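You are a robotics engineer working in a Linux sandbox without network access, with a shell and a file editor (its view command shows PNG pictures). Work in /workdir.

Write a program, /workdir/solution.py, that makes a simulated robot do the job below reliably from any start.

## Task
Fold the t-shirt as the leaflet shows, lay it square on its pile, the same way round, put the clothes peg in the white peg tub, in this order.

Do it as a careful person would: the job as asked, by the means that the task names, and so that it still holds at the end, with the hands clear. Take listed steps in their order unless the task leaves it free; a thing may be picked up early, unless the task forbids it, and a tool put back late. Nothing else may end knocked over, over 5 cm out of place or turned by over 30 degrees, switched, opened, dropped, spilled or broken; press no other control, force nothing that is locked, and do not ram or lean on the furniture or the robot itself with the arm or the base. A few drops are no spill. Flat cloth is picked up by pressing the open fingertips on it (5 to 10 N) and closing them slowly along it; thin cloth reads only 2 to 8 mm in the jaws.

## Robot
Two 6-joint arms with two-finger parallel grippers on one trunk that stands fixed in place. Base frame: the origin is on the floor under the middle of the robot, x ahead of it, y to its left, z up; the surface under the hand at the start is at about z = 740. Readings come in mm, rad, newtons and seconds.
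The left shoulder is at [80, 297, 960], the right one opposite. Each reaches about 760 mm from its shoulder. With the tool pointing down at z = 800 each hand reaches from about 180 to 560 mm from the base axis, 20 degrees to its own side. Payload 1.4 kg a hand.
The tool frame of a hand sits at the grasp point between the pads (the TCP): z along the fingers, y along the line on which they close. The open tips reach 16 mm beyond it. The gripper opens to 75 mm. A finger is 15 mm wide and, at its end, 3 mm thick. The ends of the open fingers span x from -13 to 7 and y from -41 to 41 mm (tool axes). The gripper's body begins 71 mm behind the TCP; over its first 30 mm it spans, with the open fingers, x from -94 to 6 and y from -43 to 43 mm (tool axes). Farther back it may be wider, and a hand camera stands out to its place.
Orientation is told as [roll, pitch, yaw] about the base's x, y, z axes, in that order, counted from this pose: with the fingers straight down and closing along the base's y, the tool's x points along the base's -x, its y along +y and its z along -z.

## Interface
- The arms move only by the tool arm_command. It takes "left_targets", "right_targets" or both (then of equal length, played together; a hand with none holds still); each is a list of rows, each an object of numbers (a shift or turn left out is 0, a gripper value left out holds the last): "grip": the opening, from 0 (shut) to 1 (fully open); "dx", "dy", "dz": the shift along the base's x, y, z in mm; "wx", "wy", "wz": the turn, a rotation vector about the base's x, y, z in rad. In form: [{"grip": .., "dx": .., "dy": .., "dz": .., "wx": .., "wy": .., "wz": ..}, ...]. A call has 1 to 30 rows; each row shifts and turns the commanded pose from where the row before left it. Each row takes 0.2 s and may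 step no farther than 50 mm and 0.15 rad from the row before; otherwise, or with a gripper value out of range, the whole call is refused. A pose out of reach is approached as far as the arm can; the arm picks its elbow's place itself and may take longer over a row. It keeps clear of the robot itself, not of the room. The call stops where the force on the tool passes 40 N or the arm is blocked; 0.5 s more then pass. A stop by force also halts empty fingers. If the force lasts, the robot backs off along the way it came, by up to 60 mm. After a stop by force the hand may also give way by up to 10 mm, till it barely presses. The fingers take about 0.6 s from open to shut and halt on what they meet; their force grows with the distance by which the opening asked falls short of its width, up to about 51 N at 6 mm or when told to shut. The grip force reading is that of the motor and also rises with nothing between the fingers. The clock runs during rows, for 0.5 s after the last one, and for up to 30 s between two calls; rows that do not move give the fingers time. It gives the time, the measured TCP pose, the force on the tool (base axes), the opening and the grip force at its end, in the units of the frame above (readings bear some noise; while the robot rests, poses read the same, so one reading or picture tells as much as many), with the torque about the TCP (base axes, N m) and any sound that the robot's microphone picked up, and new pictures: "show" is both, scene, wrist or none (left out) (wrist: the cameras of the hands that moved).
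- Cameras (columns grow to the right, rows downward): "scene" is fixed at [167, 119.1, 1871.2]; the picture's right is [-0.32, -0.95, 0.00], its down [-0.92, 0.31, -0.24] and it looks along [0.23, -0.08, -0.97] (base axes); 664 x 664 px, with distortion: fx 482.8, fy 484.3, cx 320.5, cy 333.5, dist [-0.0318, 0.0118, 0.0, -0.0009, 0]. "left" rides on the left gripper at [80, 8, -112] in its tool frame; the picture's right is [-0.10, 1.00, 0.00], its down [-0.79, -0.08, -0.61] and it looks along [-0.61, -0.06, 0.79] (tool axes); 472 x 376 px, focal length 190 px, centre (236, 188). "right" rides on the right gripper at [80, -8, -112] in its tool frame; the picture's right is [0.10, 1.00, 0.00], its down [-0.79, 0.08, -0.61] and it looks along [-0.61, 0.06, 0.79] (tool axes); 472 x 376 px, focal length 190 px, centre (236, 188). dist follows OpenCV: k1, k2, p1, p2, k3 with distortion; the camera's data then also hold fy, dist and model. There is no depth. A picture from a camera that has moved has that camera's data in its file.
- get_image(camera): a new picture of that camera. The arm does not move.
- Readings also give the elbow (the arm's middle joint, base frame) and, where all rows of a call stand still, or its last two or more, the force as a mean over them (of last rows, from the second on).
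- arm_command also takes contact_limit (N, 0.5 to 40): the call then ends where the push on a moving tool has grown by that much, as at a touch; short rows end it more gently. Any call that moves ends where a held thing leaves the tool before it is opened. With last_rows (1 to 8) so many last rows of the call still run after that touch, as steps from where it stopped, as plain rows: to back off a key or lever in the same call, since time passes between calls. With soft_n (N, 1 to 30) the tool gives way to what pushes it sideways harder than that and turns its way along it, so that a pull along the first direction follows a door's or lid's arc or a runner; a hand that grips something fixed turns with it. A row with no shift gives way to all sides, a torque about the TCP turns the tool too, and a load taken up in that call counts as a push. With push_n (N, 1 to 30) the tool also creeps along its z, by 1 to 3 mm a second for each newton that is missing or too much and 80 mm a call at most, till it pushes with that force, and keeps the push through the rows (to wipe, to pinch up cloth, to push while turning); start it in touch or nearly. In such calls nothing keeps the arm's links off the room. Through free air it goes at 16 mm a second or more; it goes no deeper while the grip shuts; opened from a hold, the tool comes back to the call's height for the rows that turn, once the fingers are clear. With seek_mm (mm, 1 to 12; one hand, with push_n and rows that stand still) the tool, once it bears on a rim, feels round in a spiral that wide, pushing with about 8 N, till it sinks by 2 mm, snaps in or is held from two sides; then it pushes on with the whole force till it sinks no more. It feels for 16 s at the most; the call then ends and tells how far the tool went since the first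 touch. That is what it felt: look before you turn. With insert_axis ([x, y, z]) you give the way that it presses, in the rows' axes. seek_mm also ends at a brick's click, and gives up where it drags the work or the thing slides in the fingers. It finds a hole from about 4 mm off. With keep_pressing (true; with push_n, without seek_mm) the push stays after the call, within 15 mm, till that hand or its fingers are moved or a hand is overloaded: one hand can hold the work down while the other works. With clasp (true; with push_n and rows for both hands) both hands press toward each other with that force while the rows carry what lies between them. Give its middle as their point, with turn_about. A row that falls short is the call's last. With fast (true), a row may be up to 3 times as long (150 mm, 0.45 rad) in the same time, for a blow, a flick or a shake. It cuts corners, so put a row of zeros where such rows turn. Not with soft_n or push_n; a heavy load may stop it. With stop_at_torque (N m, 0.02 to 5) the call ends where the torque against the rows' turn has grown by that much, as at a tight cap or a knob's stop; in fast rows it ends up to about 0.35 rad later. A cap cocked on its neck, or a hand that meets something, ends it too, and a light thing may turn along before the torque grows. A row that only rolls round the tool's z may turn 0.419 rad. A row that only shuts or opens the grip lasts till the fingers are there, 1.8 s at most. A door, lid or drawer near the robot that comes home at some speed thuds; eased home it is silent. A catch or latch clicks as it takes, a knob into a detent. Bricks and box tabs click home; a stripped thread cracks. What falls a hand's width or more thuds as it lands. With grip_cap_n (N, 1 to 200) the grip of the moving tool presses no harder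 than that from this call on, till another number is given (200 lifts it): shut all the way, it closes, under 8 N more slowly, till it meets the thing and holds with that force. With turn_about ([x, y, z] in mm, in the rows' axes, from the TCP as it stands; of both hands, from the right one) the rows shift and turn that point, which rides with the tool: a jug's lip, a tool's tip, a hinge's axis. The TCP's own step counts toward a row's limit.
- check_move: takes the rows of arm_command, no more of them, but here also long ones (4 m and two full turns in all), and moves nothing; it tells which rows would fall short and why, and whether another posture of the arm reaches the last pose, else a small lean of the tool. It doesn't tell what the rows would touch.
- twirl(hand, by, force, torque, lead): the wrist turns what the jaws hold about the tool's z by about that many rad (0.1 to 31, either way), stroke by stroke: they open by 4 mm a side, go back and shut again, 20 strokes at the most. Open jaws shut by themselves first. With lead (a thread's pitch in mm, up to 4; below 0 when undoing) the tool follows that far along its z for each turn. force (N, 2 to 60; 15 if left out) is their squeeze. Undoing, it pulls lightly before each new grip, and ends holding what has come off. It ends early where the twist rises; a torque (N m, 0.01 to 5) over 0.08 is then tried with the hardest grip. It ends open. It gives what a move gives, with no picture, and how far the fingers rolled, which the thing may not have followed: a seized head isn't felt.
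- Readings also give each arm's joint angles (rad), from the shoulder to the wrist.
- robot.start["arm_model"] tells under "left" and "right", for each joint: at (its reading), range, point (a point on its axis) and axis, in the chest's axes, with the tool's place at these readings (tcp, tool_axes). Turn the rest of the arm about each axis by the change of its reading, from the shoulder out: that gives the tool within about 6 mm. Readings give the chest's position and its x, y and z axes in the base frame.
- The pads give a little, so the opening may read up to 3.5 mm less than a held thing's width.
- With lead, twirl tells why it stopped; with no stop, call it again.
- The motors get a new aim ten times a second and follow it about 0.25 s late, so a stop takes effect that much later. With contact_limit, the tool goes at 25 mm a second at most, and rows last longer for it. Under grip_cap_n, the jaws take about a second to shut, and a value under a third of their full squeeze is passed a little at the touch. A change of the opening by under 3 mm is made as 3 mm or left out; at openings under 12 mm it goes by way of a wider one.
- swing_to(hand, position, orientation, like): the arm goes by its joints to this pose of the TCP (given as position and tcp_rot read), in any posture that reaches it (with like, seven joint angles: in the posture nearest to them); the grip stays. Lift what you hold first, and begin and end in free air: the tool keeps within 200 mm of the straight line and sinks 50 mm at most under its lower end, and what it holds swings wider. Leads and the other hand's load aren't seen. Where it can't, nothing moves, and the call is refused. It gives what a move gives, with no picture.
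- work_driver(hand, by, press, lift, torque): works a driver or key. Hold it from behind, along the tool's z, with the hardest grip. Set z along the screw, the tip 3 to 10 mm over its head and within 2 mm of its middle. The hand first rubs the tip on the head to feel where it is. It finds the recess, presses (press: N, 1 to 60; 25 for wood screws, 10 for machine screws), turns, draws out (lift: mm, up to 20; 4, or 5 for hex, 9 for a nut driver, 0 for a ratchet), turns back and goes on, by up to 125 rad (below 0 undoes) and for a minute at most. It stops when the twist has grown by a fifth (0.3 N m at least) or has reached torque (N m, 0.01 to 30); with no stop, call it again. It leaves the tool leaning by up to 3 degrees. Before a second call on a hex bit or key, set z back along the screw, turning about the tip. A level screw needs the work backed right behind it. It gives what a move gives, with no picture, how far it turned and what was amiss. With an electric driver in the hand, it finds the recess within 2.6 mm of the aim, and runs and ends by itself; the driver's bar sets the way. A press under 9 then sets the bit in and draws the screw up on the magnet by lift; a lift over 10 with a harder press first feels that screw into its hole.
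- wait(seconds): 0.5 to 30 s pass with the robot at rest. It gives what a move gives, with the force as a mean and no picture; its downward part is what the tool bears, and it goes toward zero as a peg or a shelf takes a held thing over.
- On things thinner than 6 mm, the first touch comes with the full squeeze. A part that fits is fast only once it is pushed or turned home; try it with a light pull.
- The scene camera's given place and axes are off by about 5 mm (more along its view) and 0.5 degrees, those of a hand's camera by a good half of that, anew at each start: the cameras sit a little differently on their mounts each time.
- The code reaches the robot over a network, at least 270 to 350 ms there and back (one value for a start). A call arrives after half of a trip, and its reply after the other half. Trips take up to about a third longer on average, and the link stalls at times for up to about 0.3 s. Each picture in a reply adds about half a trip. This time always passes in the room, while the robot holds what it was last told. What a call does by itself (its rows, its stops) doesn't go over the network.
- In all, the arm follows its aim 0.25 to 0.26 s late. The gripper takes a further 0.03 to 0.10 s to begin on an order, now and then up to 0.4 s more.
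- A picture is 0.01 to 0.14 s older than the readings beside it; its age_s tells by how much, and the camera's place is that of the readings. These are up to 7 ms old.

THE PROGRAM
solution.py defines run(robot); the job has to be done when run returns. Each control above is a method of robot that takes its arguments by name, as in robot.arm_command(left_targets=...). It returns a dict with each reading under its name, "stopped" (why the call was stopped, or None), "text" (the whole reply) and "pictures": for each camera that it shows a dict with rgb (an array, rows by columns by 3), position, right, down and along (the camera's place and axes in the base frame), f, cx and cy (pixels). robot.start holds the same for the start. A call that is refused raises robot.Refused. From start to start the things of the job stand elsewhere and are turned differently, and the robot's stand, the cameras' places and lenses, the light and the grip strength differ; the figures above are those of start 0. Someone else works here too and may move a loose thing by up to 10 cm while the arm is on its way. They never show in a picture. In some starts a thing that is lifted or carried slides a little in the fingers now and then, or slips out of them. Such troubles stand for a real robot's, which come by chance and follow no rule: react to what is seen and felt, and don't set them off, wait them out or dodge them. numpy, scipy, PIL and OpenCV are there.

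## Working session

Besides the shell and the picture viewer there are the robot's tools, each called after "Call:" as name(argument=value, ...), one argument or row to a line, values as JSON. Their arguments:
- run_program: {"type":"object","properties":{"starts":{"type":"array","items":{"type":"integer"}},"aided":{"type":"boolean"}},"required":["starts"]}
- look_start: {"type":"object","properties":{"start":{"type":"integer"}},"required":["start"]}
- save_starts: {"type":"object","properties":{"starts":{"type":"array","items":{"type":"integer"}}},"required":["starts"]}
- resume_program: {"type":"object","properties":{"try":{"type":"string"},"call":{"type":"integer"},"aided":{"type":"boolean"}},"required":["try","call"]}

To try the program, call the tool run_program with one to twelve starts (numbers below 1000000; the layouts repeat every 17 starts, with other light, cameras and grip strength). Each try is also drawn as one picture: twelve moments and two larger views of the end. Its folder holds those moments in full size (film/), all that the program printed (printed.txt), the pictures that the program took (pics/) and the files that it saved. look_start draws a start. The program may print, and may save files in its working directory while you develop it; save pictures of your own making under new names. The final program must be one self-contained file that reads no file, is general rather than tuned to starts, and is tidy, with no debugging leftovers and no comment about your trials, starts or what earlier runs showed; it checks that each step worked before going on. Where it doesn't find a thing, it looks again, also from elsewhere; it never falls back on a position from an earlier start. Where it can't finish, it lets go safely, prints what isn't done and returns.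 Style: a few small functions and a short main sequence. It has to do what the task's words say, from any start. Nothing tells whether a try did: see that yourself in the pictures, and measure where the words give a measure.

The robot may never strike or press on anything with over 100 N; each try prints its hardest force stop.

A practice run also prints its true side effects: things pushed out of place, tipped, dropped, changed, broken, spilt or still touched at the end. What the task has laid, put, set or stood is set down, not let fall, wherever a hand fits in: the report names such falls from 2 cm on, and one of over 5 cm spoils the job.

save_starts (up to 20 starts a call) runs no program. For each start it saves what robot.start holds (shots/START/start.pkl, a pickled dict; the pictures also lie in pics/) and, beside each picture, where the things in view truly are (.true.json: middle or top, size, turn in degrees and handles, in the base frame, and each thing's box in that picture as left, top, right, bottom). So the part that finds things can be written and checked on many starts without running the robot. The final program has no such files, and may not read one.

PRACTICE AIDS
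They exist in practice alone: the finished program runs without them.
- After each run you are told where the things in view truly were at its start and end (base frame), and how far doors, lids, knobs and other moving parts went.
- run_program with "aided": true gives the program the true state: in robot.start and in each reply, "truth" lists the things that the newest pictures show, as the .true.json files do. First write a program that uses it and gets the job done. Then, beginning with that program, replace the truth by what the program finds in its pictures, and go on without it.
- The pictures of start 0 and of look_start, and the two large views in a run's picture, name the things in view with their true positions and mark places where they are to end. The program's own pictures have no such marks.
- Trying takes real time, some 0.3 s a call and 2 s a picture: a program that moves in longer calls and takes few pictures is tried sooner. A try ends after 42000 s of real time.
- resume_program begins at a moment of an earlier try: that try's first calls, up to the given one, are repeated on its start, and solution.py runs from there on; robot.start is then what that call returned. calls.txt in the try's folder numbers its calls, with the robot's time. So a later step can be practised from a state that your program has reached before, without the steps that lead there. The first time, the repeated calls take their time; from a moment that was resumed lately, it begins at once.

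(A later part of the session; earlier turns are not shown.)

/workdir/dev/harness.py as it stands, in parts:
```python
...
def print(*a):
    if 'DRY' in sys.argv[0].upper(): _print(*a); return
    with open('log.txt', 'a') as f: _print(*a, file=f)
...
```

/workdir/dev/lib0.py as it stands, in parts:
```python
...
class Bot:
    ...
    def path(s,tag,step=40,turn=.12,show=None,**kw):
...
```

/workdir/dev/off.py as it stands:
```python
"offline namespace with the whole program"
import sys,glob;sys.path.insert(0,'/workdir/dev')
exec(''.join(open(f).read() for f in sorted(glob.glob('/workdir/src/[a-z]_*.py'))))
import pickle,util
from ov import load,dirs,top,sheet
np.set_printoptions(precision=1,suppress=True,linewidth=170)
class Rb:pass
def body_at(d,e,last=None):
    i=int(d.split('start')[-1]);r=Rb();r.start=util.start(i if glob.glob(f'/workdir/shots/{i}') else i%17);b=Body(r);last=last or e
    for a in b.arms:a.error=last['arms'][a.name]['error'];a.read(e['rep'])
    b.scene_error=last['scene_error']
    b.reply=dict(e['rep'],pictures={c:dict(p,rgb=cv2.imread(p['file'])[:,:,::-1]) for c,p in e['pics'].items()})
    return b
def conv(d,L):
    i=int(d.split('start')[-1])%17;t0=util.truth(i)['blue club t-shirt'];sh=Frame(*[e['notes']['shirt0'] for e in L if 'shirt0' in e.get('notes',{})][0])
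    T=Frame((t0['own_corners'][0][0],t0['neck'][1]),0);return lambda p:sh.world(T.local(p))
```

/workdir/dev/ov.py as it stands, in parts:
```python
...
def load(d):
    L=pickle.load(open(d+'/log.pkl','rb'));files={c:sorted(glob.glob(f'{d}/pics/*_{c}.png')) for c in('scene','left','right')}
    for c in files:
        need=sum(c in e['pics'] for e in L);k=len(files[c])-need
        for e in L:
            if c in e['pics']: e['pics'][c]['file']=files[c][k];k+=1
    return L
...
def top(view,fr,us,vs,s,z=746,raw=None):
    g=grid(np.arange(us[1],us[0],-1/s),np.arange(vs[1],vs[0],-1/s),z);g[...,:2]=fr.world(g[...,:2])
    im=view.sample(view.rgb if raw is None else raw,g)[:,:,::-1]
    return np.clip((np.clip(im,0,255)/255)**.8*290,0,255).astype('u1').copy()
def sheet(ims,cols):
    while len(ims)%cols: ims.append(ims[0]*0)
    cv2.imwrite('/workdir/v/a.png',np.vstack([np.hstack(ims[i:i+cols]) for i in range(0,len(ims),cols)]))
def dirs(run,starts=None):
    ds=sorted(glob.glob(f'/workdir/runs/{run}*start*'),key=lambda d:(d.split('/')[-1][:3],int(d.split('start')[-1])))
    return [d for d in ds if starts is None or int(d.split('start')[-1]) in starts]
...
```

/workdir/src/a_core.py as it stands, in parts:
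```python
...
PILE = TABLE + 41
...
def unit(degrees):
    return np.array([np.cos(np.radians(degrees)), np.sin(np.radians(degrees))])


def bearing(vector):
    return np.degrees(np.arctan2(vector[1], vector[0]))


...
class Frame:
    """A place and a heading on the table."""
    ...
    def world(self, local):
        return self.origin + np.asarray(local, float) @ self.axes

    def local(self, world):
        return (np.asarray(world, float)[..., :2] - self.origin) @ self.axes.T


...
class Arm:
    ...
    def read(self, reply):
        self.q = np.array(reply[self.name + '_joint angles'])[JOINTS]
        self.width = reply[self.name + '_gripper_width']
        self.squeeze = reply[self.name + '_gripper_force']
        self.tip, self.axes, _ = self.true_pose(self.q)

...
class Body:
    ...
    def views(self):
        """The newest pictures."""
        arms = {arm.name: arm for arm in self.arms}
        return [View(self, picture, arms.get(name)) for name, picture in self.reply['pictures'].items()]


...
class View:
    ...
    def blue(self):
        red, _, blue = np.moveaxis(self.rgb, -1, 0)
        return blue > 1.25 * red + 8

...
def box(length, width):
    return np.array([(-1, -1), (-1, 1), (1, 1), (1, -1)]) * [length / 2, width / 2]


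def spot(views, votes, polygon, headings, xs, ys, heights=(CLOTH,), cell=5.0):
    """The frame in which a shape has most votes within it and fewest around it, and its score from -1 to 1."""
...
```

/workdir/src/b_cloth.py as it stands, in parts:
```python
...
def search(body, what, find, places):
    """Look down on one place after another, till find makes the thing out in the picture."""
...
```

```bash
cd /workdir && python - <<'E'
import pickle,numpy as np
np.set_printoptions(precision=2,suppress=True,linewidth=200)
R=pickle.load(open('/tmp/bl2.pkl','rb'))
S=[r for r in R if abs(r['e'][3])>2 and r['sd'][0]<.7 and r['arm']=='right' and r['first']]
for r in sorted(S,key=lambda r:(r['R'],r['s'],r['k'])):
    print(r['R'],r['s'],r['k'],r['kind'],r['arm'][0],r['who'][:6],'d3/e3 %5.2f e3 %4.1f'%(r['dl'][0]/r['e'][3],r['e'][3]),'tilt %3.0f read %3.0f'%(r['tilt'],-np.degrees(r['q'][1:4].sum()-np.pi)),'q',r['q'],'dq',r['q']-r['prev'],'o-q %.1f'%np.degrees(r['order']-r['q'])[3],'T',r['T'])
E
```

```text
014 1 38 strip r let_go d3/e3  0.01 e3  3.9 tilt -13 read  -7 q [0.39 0.02 1.88 1.37 1.47 0.41] dq [-0.16 -1.06  1.21  0.36 -0.08  0.36] o-q 0.3 T [-0.1, -0.09, 0.09]
014 1 44 strip r make_r d3/e3  0.07 e3  3.9 tilt -12 read  -7 q [0.23 0.38 1.46 1.42 1.5  0.26] dq [-0.04 -0.43  0.1   0.86  0.09  0.54] o-q 0.6 T [0.08, -0.04, 0.11]
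014 1 61 pack r let_go d3/e3  0.08 e3  3.9 tilt -13 read  -8 q [0.24 0.37 1.48 1.44 1.5  0.28] dq [ 0.07 -0.74  0.88  0.11  0.49  1.61] o-q -0.2 T [0.08, 0.02, 0.05]
014 1 69 pack r swivel d3/e3  0.05 e3  3.9 tilt -12 read  -6 q [0.37 0.41 1.43 1.41 1.47 0.39] dq [-0.39 -0.3   0.1   0.45 -0.07  1.61] o-q 1.2 T [-0.06, -0.07, 0.07]
014 2 39 strip r let_go d3/e3 -0.10 e3  2.1 tilt -11 read  -6 q [0.53 0.13 1.76 1.35 1.45 0.55] dq [-0.1  -0.98  1.12  0.48 -0.14  0.45] o-q 1.0 T [-0.02, -0.07, 0.12]
014 2 45 strip r make_r d3/e3  0.10 e3  2.1 tilt -13 read  -9 q [0.36 0.47 1.38 1.45 1.48 0.38] dq [-0.01 -0.45  0.19  0.8   0.02  0.59] o-q 1.9 T [0.01, -0.17, 0.04]
014 2 62 pack r let_go d3/e3  0.17 e3  2.1 tilt -13 read  -9 q [0.39 0.49 1.33 1.48 1.47 0.41] dq [ 0.08 -0.65  0.83  0.16  0.45  1.67] o-q 0.9 T [0.09, -0.11, 0.08]
014 2 70 pack r swivel d3/e3  0.11 e3  2.1 tilt -13 read  -9 q [0.46 0.5  1.34 1.46 1.46 0.47] dq [ 1.16  0.43 -0.26  0.03 -0.09  0.71] o-q 0.8 T [0.0, -0.09, 0.09]
014 4 36 strip r let_go d3/e3  0.12 e3 -2.2 tilt  -7 read  -8 q [0.5  0.15 1.72 1.42 1.46 0.5 ] dq [-0.1  -1.06  1.19  0.47 -0.1   0.44] o-q 0.7 T [-0.06, -0.11, 0.09]
014 4 42 strip r make_r d3/e3 -0.04 e3 -2.2 tilt  -4 read  -6 q [0.35 0.41 1.39 1.45 1.51 0.36] dq [-0.   -0.56  0.31  0.64  0.07  0.6 ] o-q 0.5 T [0.17, -0.03, 0.07]
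014 4 60 pack r let_go d3/e3 -0.02 e3 -2.2 tilt  -4 read  -6 q [0.35 0.4  1.41 1.45 1.49 0.37] dq [ 0.1  -0.73  0.77  0.19  0.46  1.63] o-q 0.9 T [0.09, -0.01, 0.1]
014 4 70 pack r swivel d3/e3 -0.07 e3 -2.2 tilt  -6 read  -9 q [0.45 0.45 1.35 1.49 1.5  0.46] dq [-0.33 -0.43  0.28  0.26 -0.07  1.78] o-q 1.0 T [-0.04, -0.09, 0.08]
014 5 36 strip r let_go d3/e3  0.11 e3 -2.7 tilt  -8 read -10 q [0.64 0.33 1.56 1.43 1.53 0.68] dq [-0.05 -0.81  0.83  0.8  -0.17  0.53] o-q 0.7 T [-0.03, -0.09, 0.11]
014 5 42 strip r make_r d3/e3 -1.25 e3 -2.7 tilt  -2 read  -6 q [0.46 0.48 1.36 1.41 1.62 0.52] dq [ 0.02 -0.67  0.59  0.46  0.08  0.63] o-q 0.7 T [0.07, 0.02, 0.07]
014 5 53 pack r let_go d3/e3  0.03 e3 -2.7 tilt  -0 read  -5 q [0.49 0.5  1.3  1.43 1.61 0.54] dq [ 0.09 -0.71  0.85  0.18  0.45  1.66] o-q 0.9 T [0.1, -0.02, 0.1]
014 5 61 pack r swivel d3/e3  0.06 e3 -2.7 tilt  -4 read  -8 q [0.46 0.49 1.32 1.47 1.59 0.49] dq [ 1.11  0.36 -0.24  0.   -0.03  0.65] o-q 0.5 T [-0.02, -0.03, 0.08]
014 9 36 strip r let_go d3/e3  0.11 e3 -3.3 tilt  -7 read  -9 q [0.34 0.09 1.79 1.42 1.49 0.34] dq [-0.17 -0.97  1.06  0.47 -0.03  0.38] o-q 1.0 T [-0.01, -0.06, 0.08]
014 9 42 strip r make_r d3/e3  0.03 e3 -3.3 tilt  -5 read  -8 q [0.2  0.41 1.42 1.46 1.52 0.21] dq [-0.04 -0.55  0.32  0.64  0.11  0.55] o-q 0.8 T [0.07, -0.04, 0.06]
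014 9 59 pack r let_go d3/e3  0.02 e3 -3.3 tilt  -4 read  -7 q [0.22 0.41 1.41 1.45 1.52 0.23] dq [ 0.05 -0.79  0.94  0.02  0.51  1.64] o-q 0.5 T [0.08, -0.03, 0.08]
014 9 67 pack r swivel d3/e3 -0.04 e3 -3.3 tilt  -3 read  -7 q [0.35 0.43 1.36 1.46 1.51 0.36] dq [-0.35 -0.38  0.21  0.31 -0.02  1.64] o-q 0.3 T [-0.05, -0.09, 0.09]
016 1 38 strip r let_go d3/e3 -0.50 e3  3.8 tilt -13 read  -7 q [0.39 0.02 1.87 1.38 1.46 0.41] dq [-0.17 -1.07  1.26  0.33 -0.09  0.35] o-q 0.2 T [-0.05, -0.07, 0.07]
016 1 44 strip r make_r d3/e3  0.09 e3  3.8 tilt -12 read  -7 q [0.21 0.49 1.31 1.47 1.51 0.25] dq [-0.03 -0.44  0.15  0.81  0.09  0.55] o-q 0.7 T [0.04, -0.05, 0.03]
016 1 68 pack r let_go d3/e3  0.06 e3  3.8 tilt -12 read  -7 q [0.19 0.38 1.46 1.42 1.51 0.22] dq [-0.01 -0.72  0.84  0.09  0.26  1.49] o-q -0.0 T [0.09, 0.0, 0.08]
016 1 76 pack r swivel d3/e3  0.13 e3  3.8 tilt -12 read  -6 q [0.5  0.29 1.57 1.38 1.45 0.51] dq [-0.37 -0.38  0.18  0.44 -0.1   1.59] o-q 0.6 T [-0.01, -0.11, 0.1]
016 2 38 strip r let_go d3/e3 -0.07 e3  2.0 tilt -13 read  -9 q [0.53 0.14 1.79 1.36 1.45 0.54] dq [-0.09 -0.97  1.14  0.48 -0.14  0.45] o-q 0.6 T [-0.03, -0.11, 0.11]
016 2 46 strip r make_r d3/e3  0.13 e3  2.0 tilt  -8 read  -5 q [0.34 0.49 1.31 1.42 1.5  0.35] dq [-0.02 -0.52  0.31  0.7   0.05  0.57] o-q 1.4 T [0.11, -0.04, 0.08]
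016 2 59 pack r let_go d3/e3  0.13 e3  2.0 tilt -13 read -10 q [0.36 0.47 1.35 1.48 1.48 0.37] dq [ 0.06 -0.69  0.82  0.15  0.34  1.56] o-q 0.7 T [0.09, -0.03, 0.07]
016 2 68 pack r swivel d3/e3  0.13 e3  2.0 tilt -11 read  -6 q [0.54 0.35 1.5  1.39 1.45 0.55] dq [-0.37 -0.36  0.15  0.41 -0.11  1.76] o-q 1.2 T [-0.03, -0.11, 0.12]
016 4 36 strip r let_go d3/e3  0.13 e3 -2.1 tilt  -7 read  -8 q [0.51 0.16 1.72 1.41 1.46 0.51] dq [-0.1  -1.09  1.26  0.43 -0.11  0.44] o-q 0.7 T [-0.01, -0.11, 0.08]
016 4 44 strip r make_r d3/e3 -0.04 e3 -2.1 tilt  -0 read  -3 q [0.35 0.44 1.35 1.41 1.53 0.36] dq [ 0.01 -0.64  0.47  0.51  0.1   0.61] o-q 0.6 T [0.09, -0.02, 0.07]
016 4 67 pack r let_go d3/e3 -0.03 e3 -2.1 tilt  -5 read  -7 q [0.39 0.45 1.33 1.48 1.5  0.39] dq [ 0.07 -0.78  0.87  0.14  0.33  1.65] o-q 0.4 T [0.09, -0.03, 0.09]
016 4 76 pack r swivel d3/e3 -0.04 e3 -2.1 tilt  -8 read -10 q [0.54 0.35 1.49 1.47 1.46 0.54] dq [ 1.21  0.29 -0.11  0.   -0.08  0.76] o-q 0.4 T [0.0, -0.02, 0.09]
016 5 36 strip r let_go d3/e3  0.12 e3 -2.9 tilt  -8 read -10 q [0.63 0.32 1.57 1.42 1.52 0.67] dq [-0.05 -0.78  0.78  0.81 -0.16  0.53] o-q 1.0 T [-0.02, -0.08, 0.08]
016 5 42 strip r make_r d3/e3  0.13 e3 -2.9 tilt  -1 read  -6 q [0.44 0.58 1.19 1.47 1.61 0.5 ] dq [ 0.02 -0.51  0.31  0.71  0.11  0.62] o-q 0.8 T [0.08, 0.01, 0.07]
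016 5 54 pack r let_go d3/e3 -0.03 e3 -2.9 tilt  -1 read  -5 q [0.48 0.52 1.27 1.44 1.61 0.53] dq [ 0.09 -0.7   0.72  0.28  0.42  1.71] o-q 0.4 T [0.1, -0.04, 0.07]
016 5 62 pack r swivel d3/e3  0.04 e3 -2.9 tilt  -9 read -12 q [0.53 0.4  1.48 1.46 1.54 0.57] dq [ 1.18  0.28 -0.08 -0.01 -0.07  0.72] o-q 0.8 T [0.04, -0.09, 0.09]
016 9 36 strip r let_go d3/e3  0.11 e3 -3.3 tilt  -7 read -10 q [0.34 0.09 1.81 1.42 1.49 0.35] dq [-0.17 -0.94  1.    0.5  -0.03  0.37] o-q 1.0 T [-0.03, -0.1, 0.1]
016 9 43 strip r make_r d3/e3  0.01 e3 -3.3 tilt  -1 read  -4 q [0.19 0.45 1.34 1.42 1.54 0.2 ] dq [-0.04 -0.62  0.44  0.52  0.14  0.55] o-q 0.3 T [0.04, -0.05, 0.08]
016 9 68 pack r let_go d3/e3  0.00 e3 -3.3 tilt  -4 read  -7 q [0.2  0.4  1.41 1.46 1.52 0.22] dq [-0.04 -0.76  0.88  0.09  0.25  1.6 ] o-q 0.8 T [0.06, -0.04, 0.1]
016 9 76 pack r swivel d3/e3 -0.11 e3 -3.3 tilt  -4 read  -7 q [0.49 0.31 1.54 1.41 1.5  0.5 ] dq [-0.33 -0.46  0.31  0.28 -0.04  1.67] o-q 0.8 T [-0.05, -0.06, 0.05]
016 14 36 strip r let_go d3/e3 -0.01 e3  4.2 tilt -12 read  -3 q [0.78 0.36 1.49 1.34 1.38 0.72] dq [ 0.   -0.72  0.69  0.88 -0.29  0.59] o-q 1.0 T [-0.01, -0.1, 0.06]
016 14 44 strip r make_r d3/e3 -0.01 e3  4.2 tilt  -7 read  -1 q [0.45 0.62 1.08 1.46 1.48 0.4 ] dq [ 0.   -0.45  0.23  0.76  0.02  0.59] o-q 1.0 T [-0.03, -0.15, 0.09]
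016 14 55 pack r let_go d3/e3 -0.03 e3  4.2 tilt -12 read  -5 q [0.52 0.55 1.22 1.47 1.43 0.48] dq [ 0.14 -0.51  0.56  0.4   0.41  1.66] o-q 1.1 T [0.16, -0.05, 0.08]
016 14 63 pack r swivel d3/e3  0.00 e3  4.2 tilt -13 read  -6 q [0.55 0.35 1.52 1.38 1.43 0.5 ] dq [ 1.24  0.28 -0.08 -0.01 -0.11  0.78] o-q 0.7 T [0.0, -0.1, 0.05]
018 22 39 strip r let_go d3/e3  0.10 e3 -3.1 tilt  -8 read -10 q [0.62 0.31 1.55 1.45 1.53 0.67] dq [-0.06 -0.78  0.76  0.84 -0.17  0.51] o-q 0.6 T [-0.02, -0.1, 0.11]
018 22 45 strip r make_r d3/e3 -1.80 e3 -3.1 tilt  -0 read  -4 q [0.41 0.54 1.22 1.45 1.61 0.46] dq [ 0.01 -0.64  0.5   0.52  0.1   0.61] o-q 1.2 T [0.13, -0.04, 0.07]
018 22 71 pack r swivel d3/e3 -0.04 e3 -3.1 tilt  -5 read  -8 q [0.52 0.34 1.51 1.43 1.56 0.56] dq [ 1.21  0.22 -0.01 -0.04 -0.04  0.75] o-q -0.5 T [-0.04, 0.06, 0.09]
018 26 36 strip r let_go d3/e3  0.15 e3 -2.6 tilt -11 read -14 q [0.32 0.16 1.75 1.48 1.48 0.33] dq [-0.2  -0.94  1.1   0.48 -0.06  0.32] o-q 0.2 T [-0.04, -0.11, 0.11]
018 26 43 strip r make_r d3/e3  0.11 e3 -2.6 tilt  -4 read  -7 q [0.19 0.45 1.34 1.47 1.53 0.21] dq [-0.05 -0.55  0.31  0.63  0.13  0.55] o-q 0.1 T [0.05, -0.1, 0.06]
018 26 61 pack r let_go d3/e3  0.01 e3 -2.6 tilt  -4 read  -7 q [0.23 0.4  1.42 1.44 1.52 0.23] dq [-0.05 -0.83  0.99  0.03  0.24  1.62] o-q 0.1 T [0.06, -0.02, 0.08]
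018 26 69 pack r swivel d3/e3 -0.04 e3 -2.6 tilt  -8 read -10 q [0.52 0.35 1.5  1.47 1.47 0.52] dq [-0.34 -0.42  0.26  0.33 -0.07  1.64] o-q 0.7 T [0.02, -0.08, 0.09]
018 31 36 strip r let_go d3/e3  0.01 e3  4.1 tilt -11 read  -2 q [0.8  0.37 1.45 1.36 1.39 0.74] dq [ 0.01 -0.78  0.82  0.81 -0.31  0.59] o-q 0.3 T [-0.05, -0.11, 0.08]
018 31 43 strip r make_r d3/e3 -1.16 e3  4.1 tilt  -7 read  -2 q [0.43 0.6  1.11 1.46 1.48 0.4 ] dq [ 0.01 -0.55  0.42  0.61  0.02  0.6 ] o-q 0.4 T [-0.04, -0.14, 0.1]
```

```bash
cd /workdir && grep -h "truth" runs/018*/log.txt | sed 's/.*\]\], \([0-9]*\), .*/\1/' | tr '\n' ' '; ls runs/018_start27/film; python - <<'E'
import cv2,numpy as np,glob
ims=[]
for s in 27,22,40,33:
    im=cv2.imread(f'/workdir/runs/018_start{s}/film.png');print(im.shape)
cv2.imwrite('/workdir/v/a.png',cv2.imread('/workdir/runs/018_start27/film.png'))
E
```

```text
780 779 779 773 778 777 778 779 773 773 777 780 776 775 784 785 782 781 780 779 00_0s.png
01_27s.png
02_52s.png
03_77s.png
04_102s.png
05_130s.png
06_165s.png
07_209s.png
08_242s.png
09_257s.png
10_295s.png
11_356s.png
(1000, 1280, 3)
(1000, 1280, 3)
(1000, 1280, 3)
(1000, 1280, 3)
```

View /workdir/v/a.png

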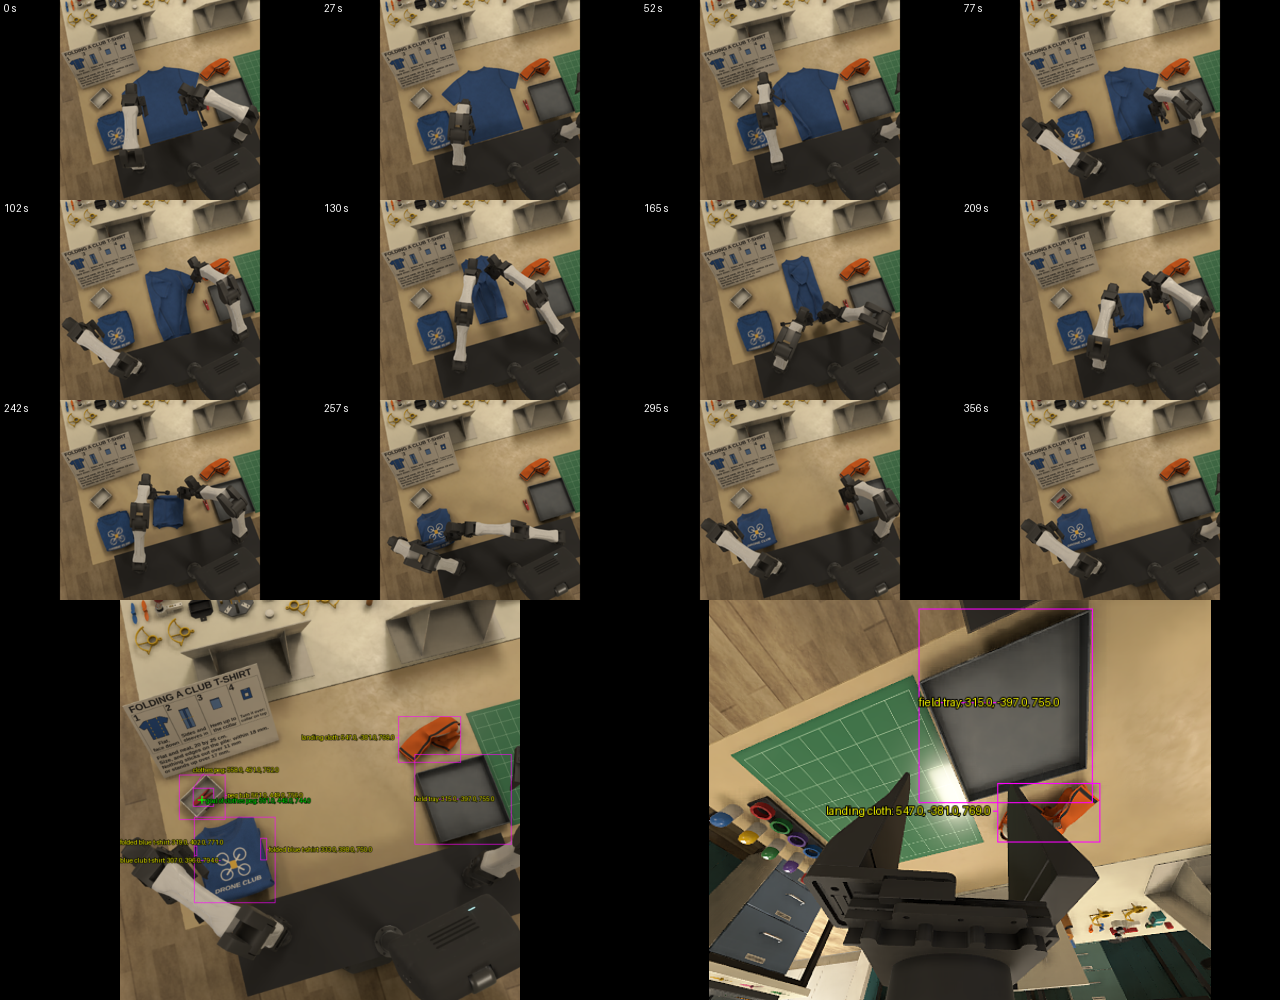

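```bash
cd /workdir && python - <<'E'
import sys;sys.path.insert(0,'/workdir/dev')
from off import *
ims=[];s=2.0
for st in 27,33,26:
    d=dirs('018',[st])[0];L=load(d);I=[i for i,e in enumerate(L) if 'pilefit' in e.get('notes',{})];fr=Frame(*[e['notes']['pile'] for e in L if 'pile' in e.get('notes',{})][-1])
    for i,z in (I[0],781),(I[-1],806):
        im=top(body_at(d,L[i-1]).views()[0],fr,(-130,130),(-120,120),s,z=z);im=np.clip((im.astype(float)-20)*1.3,0,255).astype('u1').copy()
        for u in range(-120,121,20):
            cv2.line(im,(0,int((130-u)*s)),(12 if u else 480,int((130-u)*s)),(0,0,255),1);cv2.line(im,(int((120-u)*s),0),(int((120-u)*s),12 if u else 520),(0,0,255),1)
        ims.append(im)
sheet(ims[::2]+ims[1::2],3)
E
```

```text
(no output)
```

View /workdir/v/a.png

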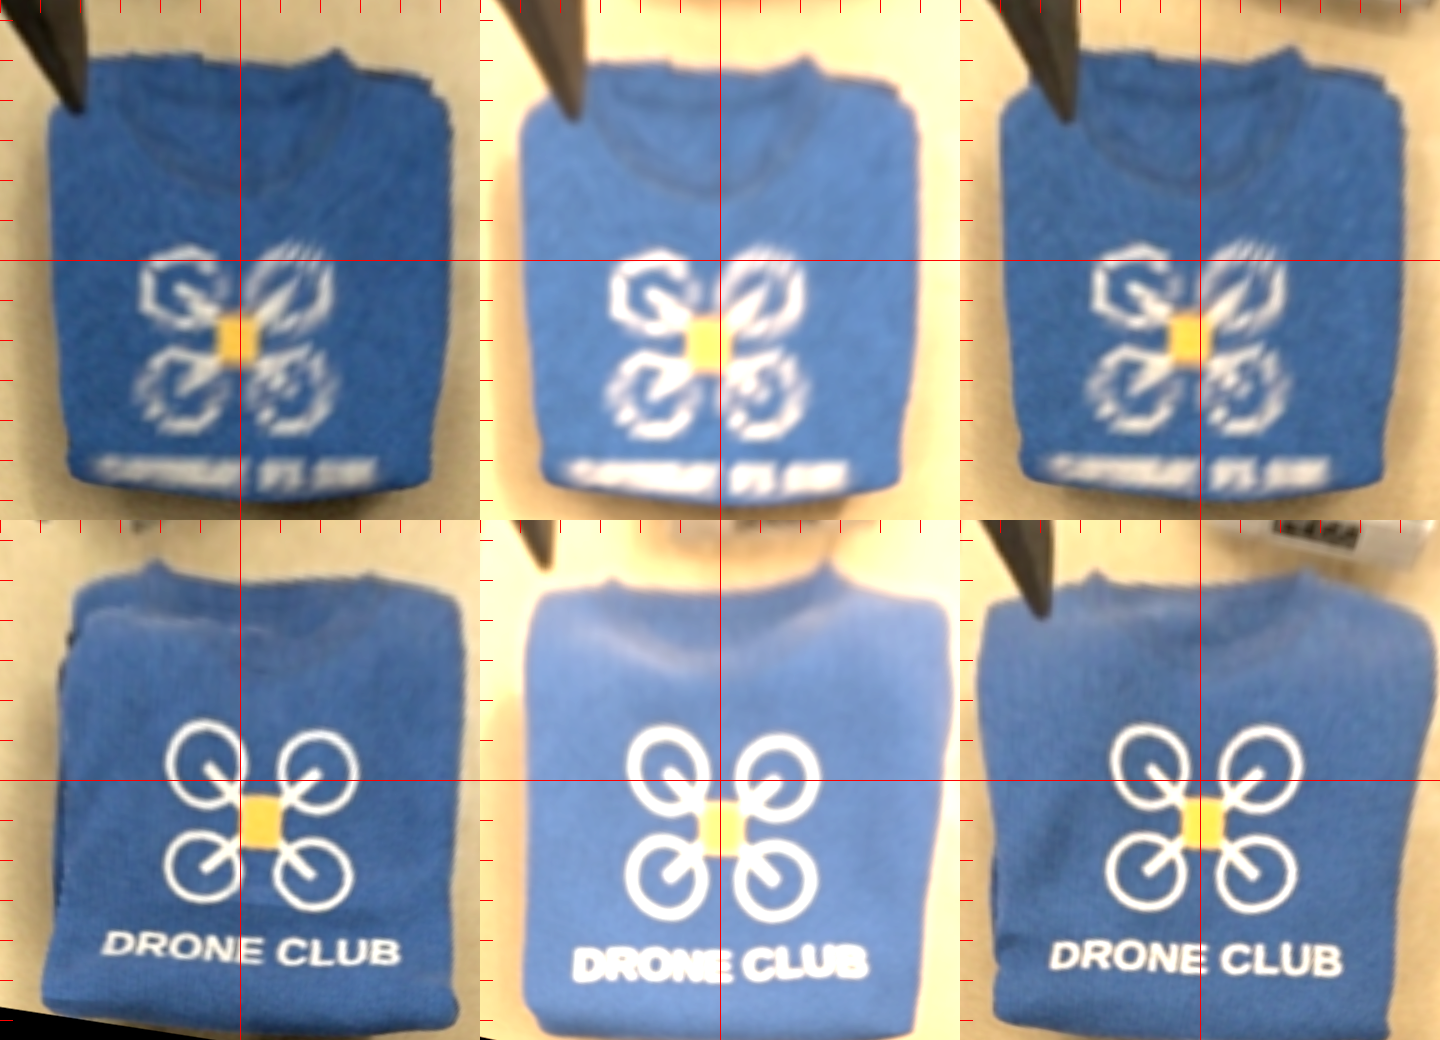

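```bash
cd /workdir && cat dev/ed.py && cat > dev/pr.py <<'E'
import sys;sys.path.insert(0,'/workdir/dev')
from off import *
PRINT=np.vstack([np.r_[[(0,0)],[corner+radius*unit(bearing(-corner)+angle) for radius in (21.5,17.5) for angle in range(0,361,15)]] for corner in box(53,55)]+[[(0,0)],box(26,20)[[0,1,2,3,0]]])
def print_votes(v): return 1.0*(~v.blue()&(v.rgb.sum(-1)>1.3*np.median(v.rgb.sum(-1)[v.blue()])))-v.blue()
for R in sys.argv[1:]:
 for d in dirs(R,None):
  L=load(d);cv=conv(d,L);P=[e['notes']['pilefit'] for e in L if 'pilefit' in e.get('notes',{})]
  K=[k for k,e in enumerate(L) if e['who']=='lead']
  if not P or len(K)<4: continue
  P=Frame(*P[0][:2]);I=[i for i,e in enumerate(L) if 'pilefit' in e.get('notes',{})];print(R,d.split('start')[-1])
  for k in K[2:]+[I[-1]-1]:
    e=L[k]
    if 'left' not in e['pics']: continue
    v=[v for v in body_at(d,e).views() if v.arm and v.arm.name=='left'];c=P.world((-10,0))
    f,sc=spot(v,print_votes,PRINT,P.heading+np.arange(-18,19,2),c[0]+np.array([-50,50]),c[1]+np.array([-45,45]),[PILE+26],1.5)
    t=[t for t in e['rep'].get('truth',[]) if 'club' in t['name'] and 'neck' in t]
    h=[np.r_[P.local(e['arms'][a]['tip']),e['arms'][a]['tip'][2]-781] for a in('left','right')]
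    print('   ',e['who'][:4],'hands',np.mean(h,0).round(),'print',P.local(f.origin).round(),'%3.0f'%(f.heading-P.heading),'score %.2f'%sc,'pred',P.local(f.world((140,0))).round(),'neck',np.r_[P.local(cv(t[0]['neck'])),t[0]['neck'][2]-781].round() if t else '', 'near',np.sort(P.local([cv(p) for p in t[0]['corners']])[:,0])[:2].round() if t else '')
E
python dev/pr.py 018 016
```

```text
def sub(f,a,b):
    s=open(f).read(); assert s.count(a)==1,(f,a,s.count(a)); open(f,'w').write(s.replace(a,b))
def cut(f,a,z,b):
    s=open(f).read(); i=s.index(a); j=s.index(z,i) if z else len(s); open(f,'w').write(s[:i]+b+s[j:])
018 20
    lead hands [-68.  -6.  47.] print [-15. -21.] -12 score 0.35 pred [122. -50.] neck [112. -40.   2.] near [-86. -67.]
    lead hands [-76.  -1.  37.] print [-22. -16.]  -8 score 0.35 pred [117. -35.] neck [106. -36.   2.] near [-86. -81.]
    lead hands [-81.   1.  21.] print [-23. -14.] -10 score 0.25 pred [115. -39.] neck [105. -35.   2.] near [-90. -87.]
    trav hands [ -56. -483.  226.] print [-25. -14.] -10 score 0.62 pred [113. -39.] neck [104. -31.   2.] near [-125. -113.]
018 22
    lead hands [-58.  -3.  52.] print [ 13. -15.]   0 score 0.51 pred [153. -15.] neck [134. -11. -22.] near [-72. -59.]
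    lead hands [-74.   0.  30.] print [ -1. -11.]  -6 score 0.36 pred [139. -26.] neck [130. -14. -10.] near [-86. -71.]
    lead hands [-81.   2.  20.] print [-7. -9.]  -2 score 0.31 pred [133. -14.] neck [128. -12.  -3.] near [-94. -79.]
    trav hands [ -20. -440.  227.] print [ -5. -10.]  -4 score 0.76 pred [134. -20.] neck [128. -12.  -5.] near [-104.  -99.]
018 23
    lead hands [-63.  -1.  53.] print [ -2. -17.]   0 score 0.40 pred [138. -17.] neck [127.  -9.  -5.] near [-77. -66.]
    lead hands [-75.  -1.  31.] print [-12. -13.]   0 score 0.35 pred [128. -13.] neck [120.  -6.   1.] near [-88. -81.]
    lead hands [-83.   1.  25.] print [-20. -12.]   0 score 0.32 pred [120. -12.] neck [113.  -7.   2.] near [-95. -93.]
    trav hands [ -65. -476.  226.] print [-18. -16.]   0 score 0.70 pred [122. -16.] neck [113.  -8.   2.] near [-121. -114.]
018 26
    lead hands [-58.   0.  50.] print [ 7. -1.]  -2 score 0.41 pred [147.  -6.] neck [136.   4. -16.] near [-69. -63.]
    lead hands [-73.   2.  34.] print [-8. -2.]  -2 score 0.36 pred [132.  -7.] neck [129.   1.  -4.] near [-85. -77.]
    lead hands [-82.   1.  18.] print [-15.  -1.]  -2 score 0.33 pred [125.  -6.] neck [126.   0.  -1.] near [-90. -82.]
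    trav hands [-114. -391.  225.] print [-13.   0.]   0 score 0.68 pred [127.   0.] neck [125.   1.   0.] near [-117. -110.]
018 27
    lead hands [-56.  -1.  56.] print [-2. -3.]  -4 score 0.47 pred [138. -13.] neck [134.  -2. -11.] near [-74. -71.]
    lead hands [-74.   1.  34.] print [-14.  -4.]  -2 score 0.44 pred [126.  -9.] neck [127.  -3.   0.] near [-91. -85.]
    lead hands [-82.   2.  20.] print [-18.  -4.]  -4 score 0.38 pred [121. -14.] neck [125.  -4.   2.] near [-97. -97.]
    trav hands [ -78. -423.  225.] print [-15.  -6.]  -2 score 0.60 pred [125. -11.] neck [125.  -4.   2.] near [-110. -109.]
018 28
    lead hands [-61.  -1.  52.] print [23. -9.]  -8 score 0.43 pred [161. -28.] neck [140. -18. -30.] near [-67. -62.]
    lead hands [-78.  -1.  29.] print [ 5. -7.]  -6 score 0.44 pred [144. -22.] neck [136. -18. -16.] near [-86. -82.]
    lead hands [-84.   1.  18.] print [-1. -7.]  -6 score 0.37 pred [138. -22.] neck [134. -18. -13.] near [-93. -86.]
    trav hands [ -79. -433.  230.] print [-1. -9.]  -6 score 0.76 pred [138. -24.] neck [131. -19.  -9.] near [-110. -105.]
018 30
    lead hands [-68.  -2.  42.] print [ -2. -13.] -10 score 0.40 pred [136. -37.] neck [130. -31.  -4.] near [-83. -71.]
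    lead hands [-78.  -1.  38.] print [-13. -14.] -10 score 0.35 pred [125. -38.] neck [118. -35.   2.] near [-86. -82.]
    lead hands [-84.   0.  19.] print [-16. -12.] -10 score 0.31 pred [122. -37.] neck [118. -35.   2.] near [-90. -87.]
    trav hands [ -56. -465.  226.] print [-15. -17.] -10 score 0.70 pred [122. -41.] neck [116. -35.   2.] near [-125. -110.]
018 32
    lead hands [-66.   1.  55.] print [-28.  -6.]  -4 score 0.33 pred [112. -16.] neck [102.  -2.   3.] near [-82. -73.]
    lead hands [-76.   1.  31.] print [-36.  -4.]  -8 score 0.27 pred [103. -23.] neck [98. -3.  3.] near [-93. -83.]
    lead hands [-81.   5.  21.] print [-39.   0.]  -8 score 0.28 pred [ 99. -19.] neck [97. -2.  4.] near [-98. -88.]
    trav hands [  13. -432.  231.] print [-37.  -3.]  -4 score 0.66 pred [102. -12.] neck [97. -2.  3.] near [-136. -134.]
018 33
    lead hands [-61.  -2.  49.] print [ 4. -3.]  -4 score 0.44 pred [144. -13.] neck [137.  -4. -13.] near [-74. -73.]
    lead hands [-78.   1.  32.] print [-9. -2.]  -2 score 0.39 pred [131.  -6.] neck [131.  -3.  -3.] near [-89. -79.]
    lead hands [-84.   2.  19.] print [-15.   1.]  -2 score 0.38 pred [125.  -4.] neck [126.  -0.   1.] near [-90. -86.]
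    trav hands [-120. -390.  226.] print [-17.  -1.]  -2 score 0.72 pred [123.  -6.] neck [124.  -2.   2.] near [-116. -113.]
018 40
    lead hands [-59.  -4.  48.] print [ 7. -9.]  -4 score 0.46 pred [147. -19.] neck [135. -10. -16.] near [-69. -68.]
    lead hands [-73.  -1.  36.] print [-6. -6.]  -2 score 0.38 pred [134. -11.] neck [127. -11.  -2.] near [-78. -74.]
    lead hands [-79.   1.  23.] print [-11.  -4.]  -2 score 0.34 pred [129.  -9.] neck [125. -10.   0.] near [-81. -79.]
    trav hands [ -62. -476.  229.] print [-8. -6.]  -6 score 0.65 pred [132. -21.] neck [126. -12.   1.] near [-114. -102.]
016 0
    lead hands [-53.  -1.  52.] print [ 9. -3.]   8 score 0.42 pred [148.  16.] neck [140.   9.  -7.] near [-61. -53.]
    lead hands [-69.   2.  32.] print [-5. -2.]   4 score 0.33 pred [135.   8.] neck [131.   7.  -5.] near [-79. -69.]
    lead hands [-75.   2.  21.] print [-11.  -1.]   4 score 0.33 pred [129.   8.] neck [128.   4.  -2.] near [-85. -74.]
    trav hands [ -66. -431.  225.] print [-17.  -6.]   0 score 0.72 pred [123.  -6.] neck [123.  -2.   1.] near [-117. -110.]
016 1
    lead hands [-55.   2.  53.] print [12.  3.]  -4 score 0.49 pred [151.  -7.] neck [140.   3. -23.] near [-73. -57.]
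    lead hands [-75.   2.  34.] print [-4.  0.]  -4 score 0.34 pred [135.  -9.] neck [136.   2.  -8.] near [-89. -79.]
    lead hands [-82.   4.  20.] print [-9.  1.]  -2 score 0.32 pred [131.  -4.] neck [134.   4.  -5.] near [-93. -85.]
    trav hands [-156. -370.  226.] print [-16.   1.]  -2 score 0.63 pred [124.  -3.] neck [132.  -2.  -1.] near [-121. -105.]
016 2
    lead hands [-45.   3.  51.] print [7. 2.]  -2 score 0.46 pred [147.  -3.] neck [132.   1.  -9.] near [-57. -52.]
    lead hands [-64.  -3.  29.] print [-10.  -2.]   0 score 0.46 pred [130.  -2.] neck [125.   3.   1.] near [-71. -69.]
    lead hands [-69.   2.  21.] print [-14.   4.]  -2 score 0.44 pred [126.  -1.] neck [122.   3.   2.] near [-79. -75.]
    trav hands [  31. -416.  227.] print [-17.   0.]   0 score 0.61 pred [123.   0.] neck [119.   1.   2.] near [-113. -110.]
016 4
    lead hands [-42.   1.  53.] print [9. 3.]  -4 score 0.37 pred [149.  -7.] neck [136.  -7. -13.] near [-51. -50.]
    lead hands [-60.   1.  30.] print [-10.   2.]  -8 score 0.39 pred [128. -18.] neck [125. -12.   2.] near [-70. -67.]
    lead hands [-66.   2.  21.] print [-15.   3.]  -6 score 0.39 pred [125. -11.] neck [121. -11.   2.] near [-73. -73.]
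    trav hands [-116. -411.  226.] print [-35.  10.]   0 score 0.75 pred [105.  10.] neck [106.  11.   2.] near [-131. -125.]
016 5
    lead hands [-57.  -1.  56.] print [  5. -10.]  -2 score 0.50 pred [145. -14.] neck [130. -12. -17.] near [-70. -64.]
    lead hands [-74.   2.  35.] print [-9. -6.]  -2 score 0.48 pred [131. -11.] neck [127. -10.  -7.] near [-90. -79.]
    lead hands [-83.  -0.  20.] print [-15.  -8.]  -2 score 0.42 pred [125. -13.] neck [125. -11.  -4.] near [-99. -87.]
    trav hands [ -26. -436.  226.] print [-10. -11.]  -2 score 0.77 pred [130. -15.] neck [126. -12.  -4.] near [-114. -102.]
016 6
    lead hands [-51. -12.  56.] print [ 22. -34.]  -8 score 0.41 pred [160. -53.] neck [141. -37. -28.] near [-69. -48.]
    lead hands [-71.  -3.  33.] print [  2. -27.] -12 score 0.27 pred [139. -56.] neck [129. -40. -18.] near [-95. -70.]
    lead hands [-77.  -1.  21.] print [ -1. -26.] -12 score 0.22 pred [136. -55.] neck [129. -39. -16.] near [-99. -74.]
    trav hands [ -59. -477.  227.] print [ -1. -29.]  -8 score 0.63 pred [138. -48.] neck [129. -38. -18.] near [-111.  -86.]
016 7
    lead hands [-48.   3.  58.] print [12. -5.]  -6 score 0.44 pred [151. -19.] neck [138. -15. -24.] near [-59. -56.]
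    lead hands [-68.   1.  30.] print [-5. -9.]  -6 score 0.37 pred [135. -24.] neck [135. -20.  -8.] near [-76. -73.]
    lead hands [-77.   1.  20.] print [-9. -9.]  -6 score 0.34 pred [130. -24.] neck [133. -21.  -5.] near [-82. -79.]
    trav hands [ -80. -386.  226.] print [-5. -9.]  -6 score 0.68 pred [135. -24.] neck [133. -22.  -4.] near [-110.  -99.]
016 8
    lead hands [-51.   0.  55.] print [6. 3.]   0 score 0.42 pred [146.   3.] neck [140.  14. -13.] near [-57. -56.]
    lead hands [-66.   1.  28.] print [-4.  3.]   0 score 0.35 pred [136.   3.] neck [137.  15.  -6.] near [-72. -71.]
    lead hands [-72.   3.  17.] print [-9.  6.]   0 score 0.30 pred [131.   6.] neck [134.  16.  -5.] near [-78. -75.]
    trav hands [ -87. -402.  226.] print [-22.   3.]  -2 score 0.65 pred [117.  -2.] neck [126.   6.   1.] near [-116. -115.]
016 9
    lead hands [-62.  -1.  57.] print [  5. -12.]  -6 score 0.52 pred [144. -26.] neck [137. -16. -18.] near [-82. -64.]
    lead hands [-79.   2.  32.] print [ -5. -11.]  -6 score 0.43 pred [134. -26.] neck [134. -18.  -9.] near [-97. -82.]
    lead hands [-87.   1.  18.] print [-11. -10.]  -6 score 0.35 pred [128. -25.] neck [132. -17.  -3.] near [-105.  -88.]
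    trav hands [-106. -392.  226.] print [-13. -12.]  -8 score 0.75 pred [126. -31.] neck [124. -20.   2.] near [-129. -102.]
016 12
    lead hands [-51.  -0.  47.] print [ 4. -2.]  -2 score 0.44 pred [144.  -7.] neck [137.   3. -18.] near [-65. -59.]
    lead hands [-65.   0.  39.] print [-8. -2.]  -2 score 0.40 pred [132.  -7.] neck [133.   1.  -8.] near [-80. -70.]
    lead hands [-71.   0.  25.] print [-12.  -3.]   0 score 0.40 pred [128.  -3.] neck [132.   1.  -4.] near [-80. -76.]
    trav hands [-123. -373.  225.] print [-21.  -0.]  -4 score 0.71 pred [119. -10.] neck [125.  -7.   2.] near [-124. -115.]
016 14
    lead hands [-52.  -4.  56.] print [  9. -25.] -12 score 0.38 pred [146. -54.] neck [133. -49. -23.] near [-72. -57.]
    lead hands [-69.  -1.  31.] print [ -6. -25.] -16 score 0.23 pred [129. -63.] neck [126. -52. -10.] near [-84. -75.]
    lead hands [-74.   2.  22.] print [-10. -23.] -18 score 0.18 pred [123. -66.] neck [125. -52.  -6.] near [-92. -81.]
    trav hands [-115. -445.  229.] print [-15. -25.] -12 score 0.68 pred [122. -54.] neck [124. -48.  -2.] near [-129.  -95.]
```

```bash
cd /workdir && cat > dev/pr2.py <<'E'
import sys;sys.path.insert(0,'/workdir/dev')
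from off import *
PRINT=np.vstack([np.r_[[(0,0)],[corner+radius*unit(bearing(-corner)+angle) for radius in (21.5,17.5) for angle in range(0,361,15)]] for corner in box(53,55)]+[[(0,0)],box(26,20)[[0,1,2,3,0]]])
def print_votes(v): return 1.0*(~v.blue()&(v.rgb.sum(-1)>1.3*np.median(v.rgb.sum(-1)[v.blue()])))-v.blue()
import re
PILES=eval(re.search(r'PILES = (\{.*?\})',open('/workdir/dev/h2.py').read(),re.S).group(1))
X=[];Y=[];E=[]
for R in sys.argv[1:]:
 for d in dirs(R,None):
  L=load(d);cv=conv(d,L);P=[e['notes']['pilefit'] for e in L if 'pilefit' in e.get('notes',{})];s=int(d.split('start')[-1])
  K=[k for k,e in enumerate(L) if e['who']=='lead']
  if not P: continue
  size=P[0][2];P=Frame(*P[0][:2]);I=[i for i,e in enumerate(L) if 'pilefit' in e.get('notes',{})];T=Frame(cv(PILES[s%17][:2]),PILES[s%17][2]+[e['notes']['shirt0'] for e in L if 'shirt0' in e.get('notes',{})][0][1])
  c=P.world((-38,0));v=body_at(d,L[I[0]-1]).views()
  f,sc=spot(v,print_votes,PRINT,P.heading+np.arange(-18,19,2),c[0]+np.array([-30,30]),c[1]+np.array([-30,30]),[PILE],1.5)
  print(R,s,'fit',T.local(P.origin).round(),'%.1f'%(P.heading-T.heading),size.round(),'print',T.local(f.origin).round(),'%.1f'%(f.heading-T.heading),'%.2f'%sc);E.append([*T.local(P.origin),P.heading-T.heading,*T.local(f.origin),f.heading-T.heading])
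  if len(K)<4 or R<'016': continue
  e=L[K[2]];v=[v for v in body_at(d,e).views() if v.arm and v.arm.name=='left'];c=P.world((-10,0))
  f,sc=spot(v,print_votes,PRINT,P.heading+np.arange(-18,19,2),c[0]+np.array([-50,50]),c[1]+np.array([-45,45]),[PILE+26],1.5)
  t=[t for t in L[K[-1]]['rep'].get('truth',[]) if 'club' in t['name'] and 'neck' in t]
  hv=np.mean([P.local(e['arms'][a]['tip'])[1] for a in('left','right')])
  X.append([P.local(f.origin)[1],np.radians(f.heading-P.heading),1]);Y.append(P.local(cv(t[0]['neck']))[1])
X=np.array(X);Y=np.array(Y);b=np.linalg.lstsq(X,Y,rcond=None)[0];print(b,np.std(X@b-Y),np.std(X@[1,120,0]-Y),np.mean(X@[1,120,0]-Y))
print(np.mean(E,0),np.std(E,0))
E
python dev/pr2.py 014 016 018
```

```text
014 0 fit [-4. -2.] -1.0 [226. 201.] print [-37.   7.] -1.0 0.68
014 1 fit [-6. -0.] -0.9 [219. 200.] print [-42.   6.] -0.9 0.72
014 2 fit [-6. -4.] -0.8 [224. 202.] print [-40.   2.] -0.8 0.70
014 4 fit [-8. -3.] -1.8 [226. 200.] print [-42.   4.] -1.8 0.68
014 5 fit [-2. -4.] -1.4 [219. 201.] print [-39.   3.] 0.6 0.71
014 6 fit [-3. -7.] -0.6 [224. 202.] print [-37.  -1.] -0.6 0.67
014 7 fit [-7.  2.] -1.1 [223. 199.] print [-41.   7.] -1.1 0.63
014 8 fit [-9. -4.] -1.8 [225. 200.] print [-43.   3.] 0.2 0.69
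014 9 fit [-6. -2.] -1.5 [224. 200.] print [-42.   4.] 0.5 0.70
014 10 fit [-3. -5.] -1.2 [218. 201.] print [-41.   1.] -1.2 0.70
014 12 fit [-9.  0.] -0.7 [225. 198.] print [-44.   6.] -0.7 0.62
016 0 fit [-4. -2.] -1.0 [225. 200.] print [-37.   7.] -1.0 0.68
016 1 fit [-7. -0.] -1.3 [223. 200.] print [-42.   6.] 0.7 0.71
016 2 fit [-5. -4.] -1.0 [224. 202.] print [-40.   2.] -1.0 0.70
016 4 fit [-7. -3.] -2.0 [225. 200.] print [-41.   4.] -2.0 0.69
016 5 fit [-2. -4.] -1.1 [220. 201.] print [-41.   3.] -1.1 0.73
016 6 fit [-4. -7.] -0.7 [224. 202.] print [-37.  -1.] -0.7 0.66
016 7 fit [-7.  2.] -1.1 [222. 199.] print [-40.   7.] -1.1 0.63
016 8 fit [-9. -4.] -1.9 [226. 200.] print [-44.   4.] 0.1 0.70
016 9 fit [-6. -3.] -1.6 [224. 201.] print [-42.   4.] 0.4 0.71
016 12 fit [-8.  1.] -0.9 [221. 199.] print [-43.   7.] -0.9 0.62
016 14 fit [-0. -5.] -1.6 [220. 203.] print [-38.   2.] -1.6 0.71
018 20 fit [-2. -4.] -1.7 [224. 202.] print [-36.   4.] -1.7 0.71
018 22 fit [-3. -4.] -1.7 [219. 201.] print [-41.   3.] 0.3 0.72
018 23 fit [ -2. -10.] -0.7 [221. 202.] print [-40.  -3.] -0.7 0.72
018 26 fit [-7. -1.] -1.1 [225. 201.] print [-39.   6.] -1.1 0.72
018 27 fit [-5. -4.] -1.0 [225. 201.] print [-40.   2.] 1.0 0.63
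018 28 fit [-3. -2.] -2.2 [221. 200.] print [-38.   6.] -2.2 0.71
018 30 fit [-4. -4.] -1.8 [222. 201.] print [-39.   3.] 0.2 0.72
018 32 fit [-3. -5.] -1.3 [220. 202.] print [-40.   0.] -1.3 0.70
018 33 fit [-6.  0.] -0.7 [223. 199.] print [-42.   7.] -0.7 0.73
018 40 fit [-4. -6.] -0.6 [223. 202.] print [-37.  -0.] -0.6 0.65
[  1.  105.5   4.2] 6.080674751657351 6.199796599097374 -5.333251280018429
[ -5.1  -3.1  -1.2 -40.2   3.6  -0.7] [2.3 2.6 0.4 2.2 2.7 0.8]
```

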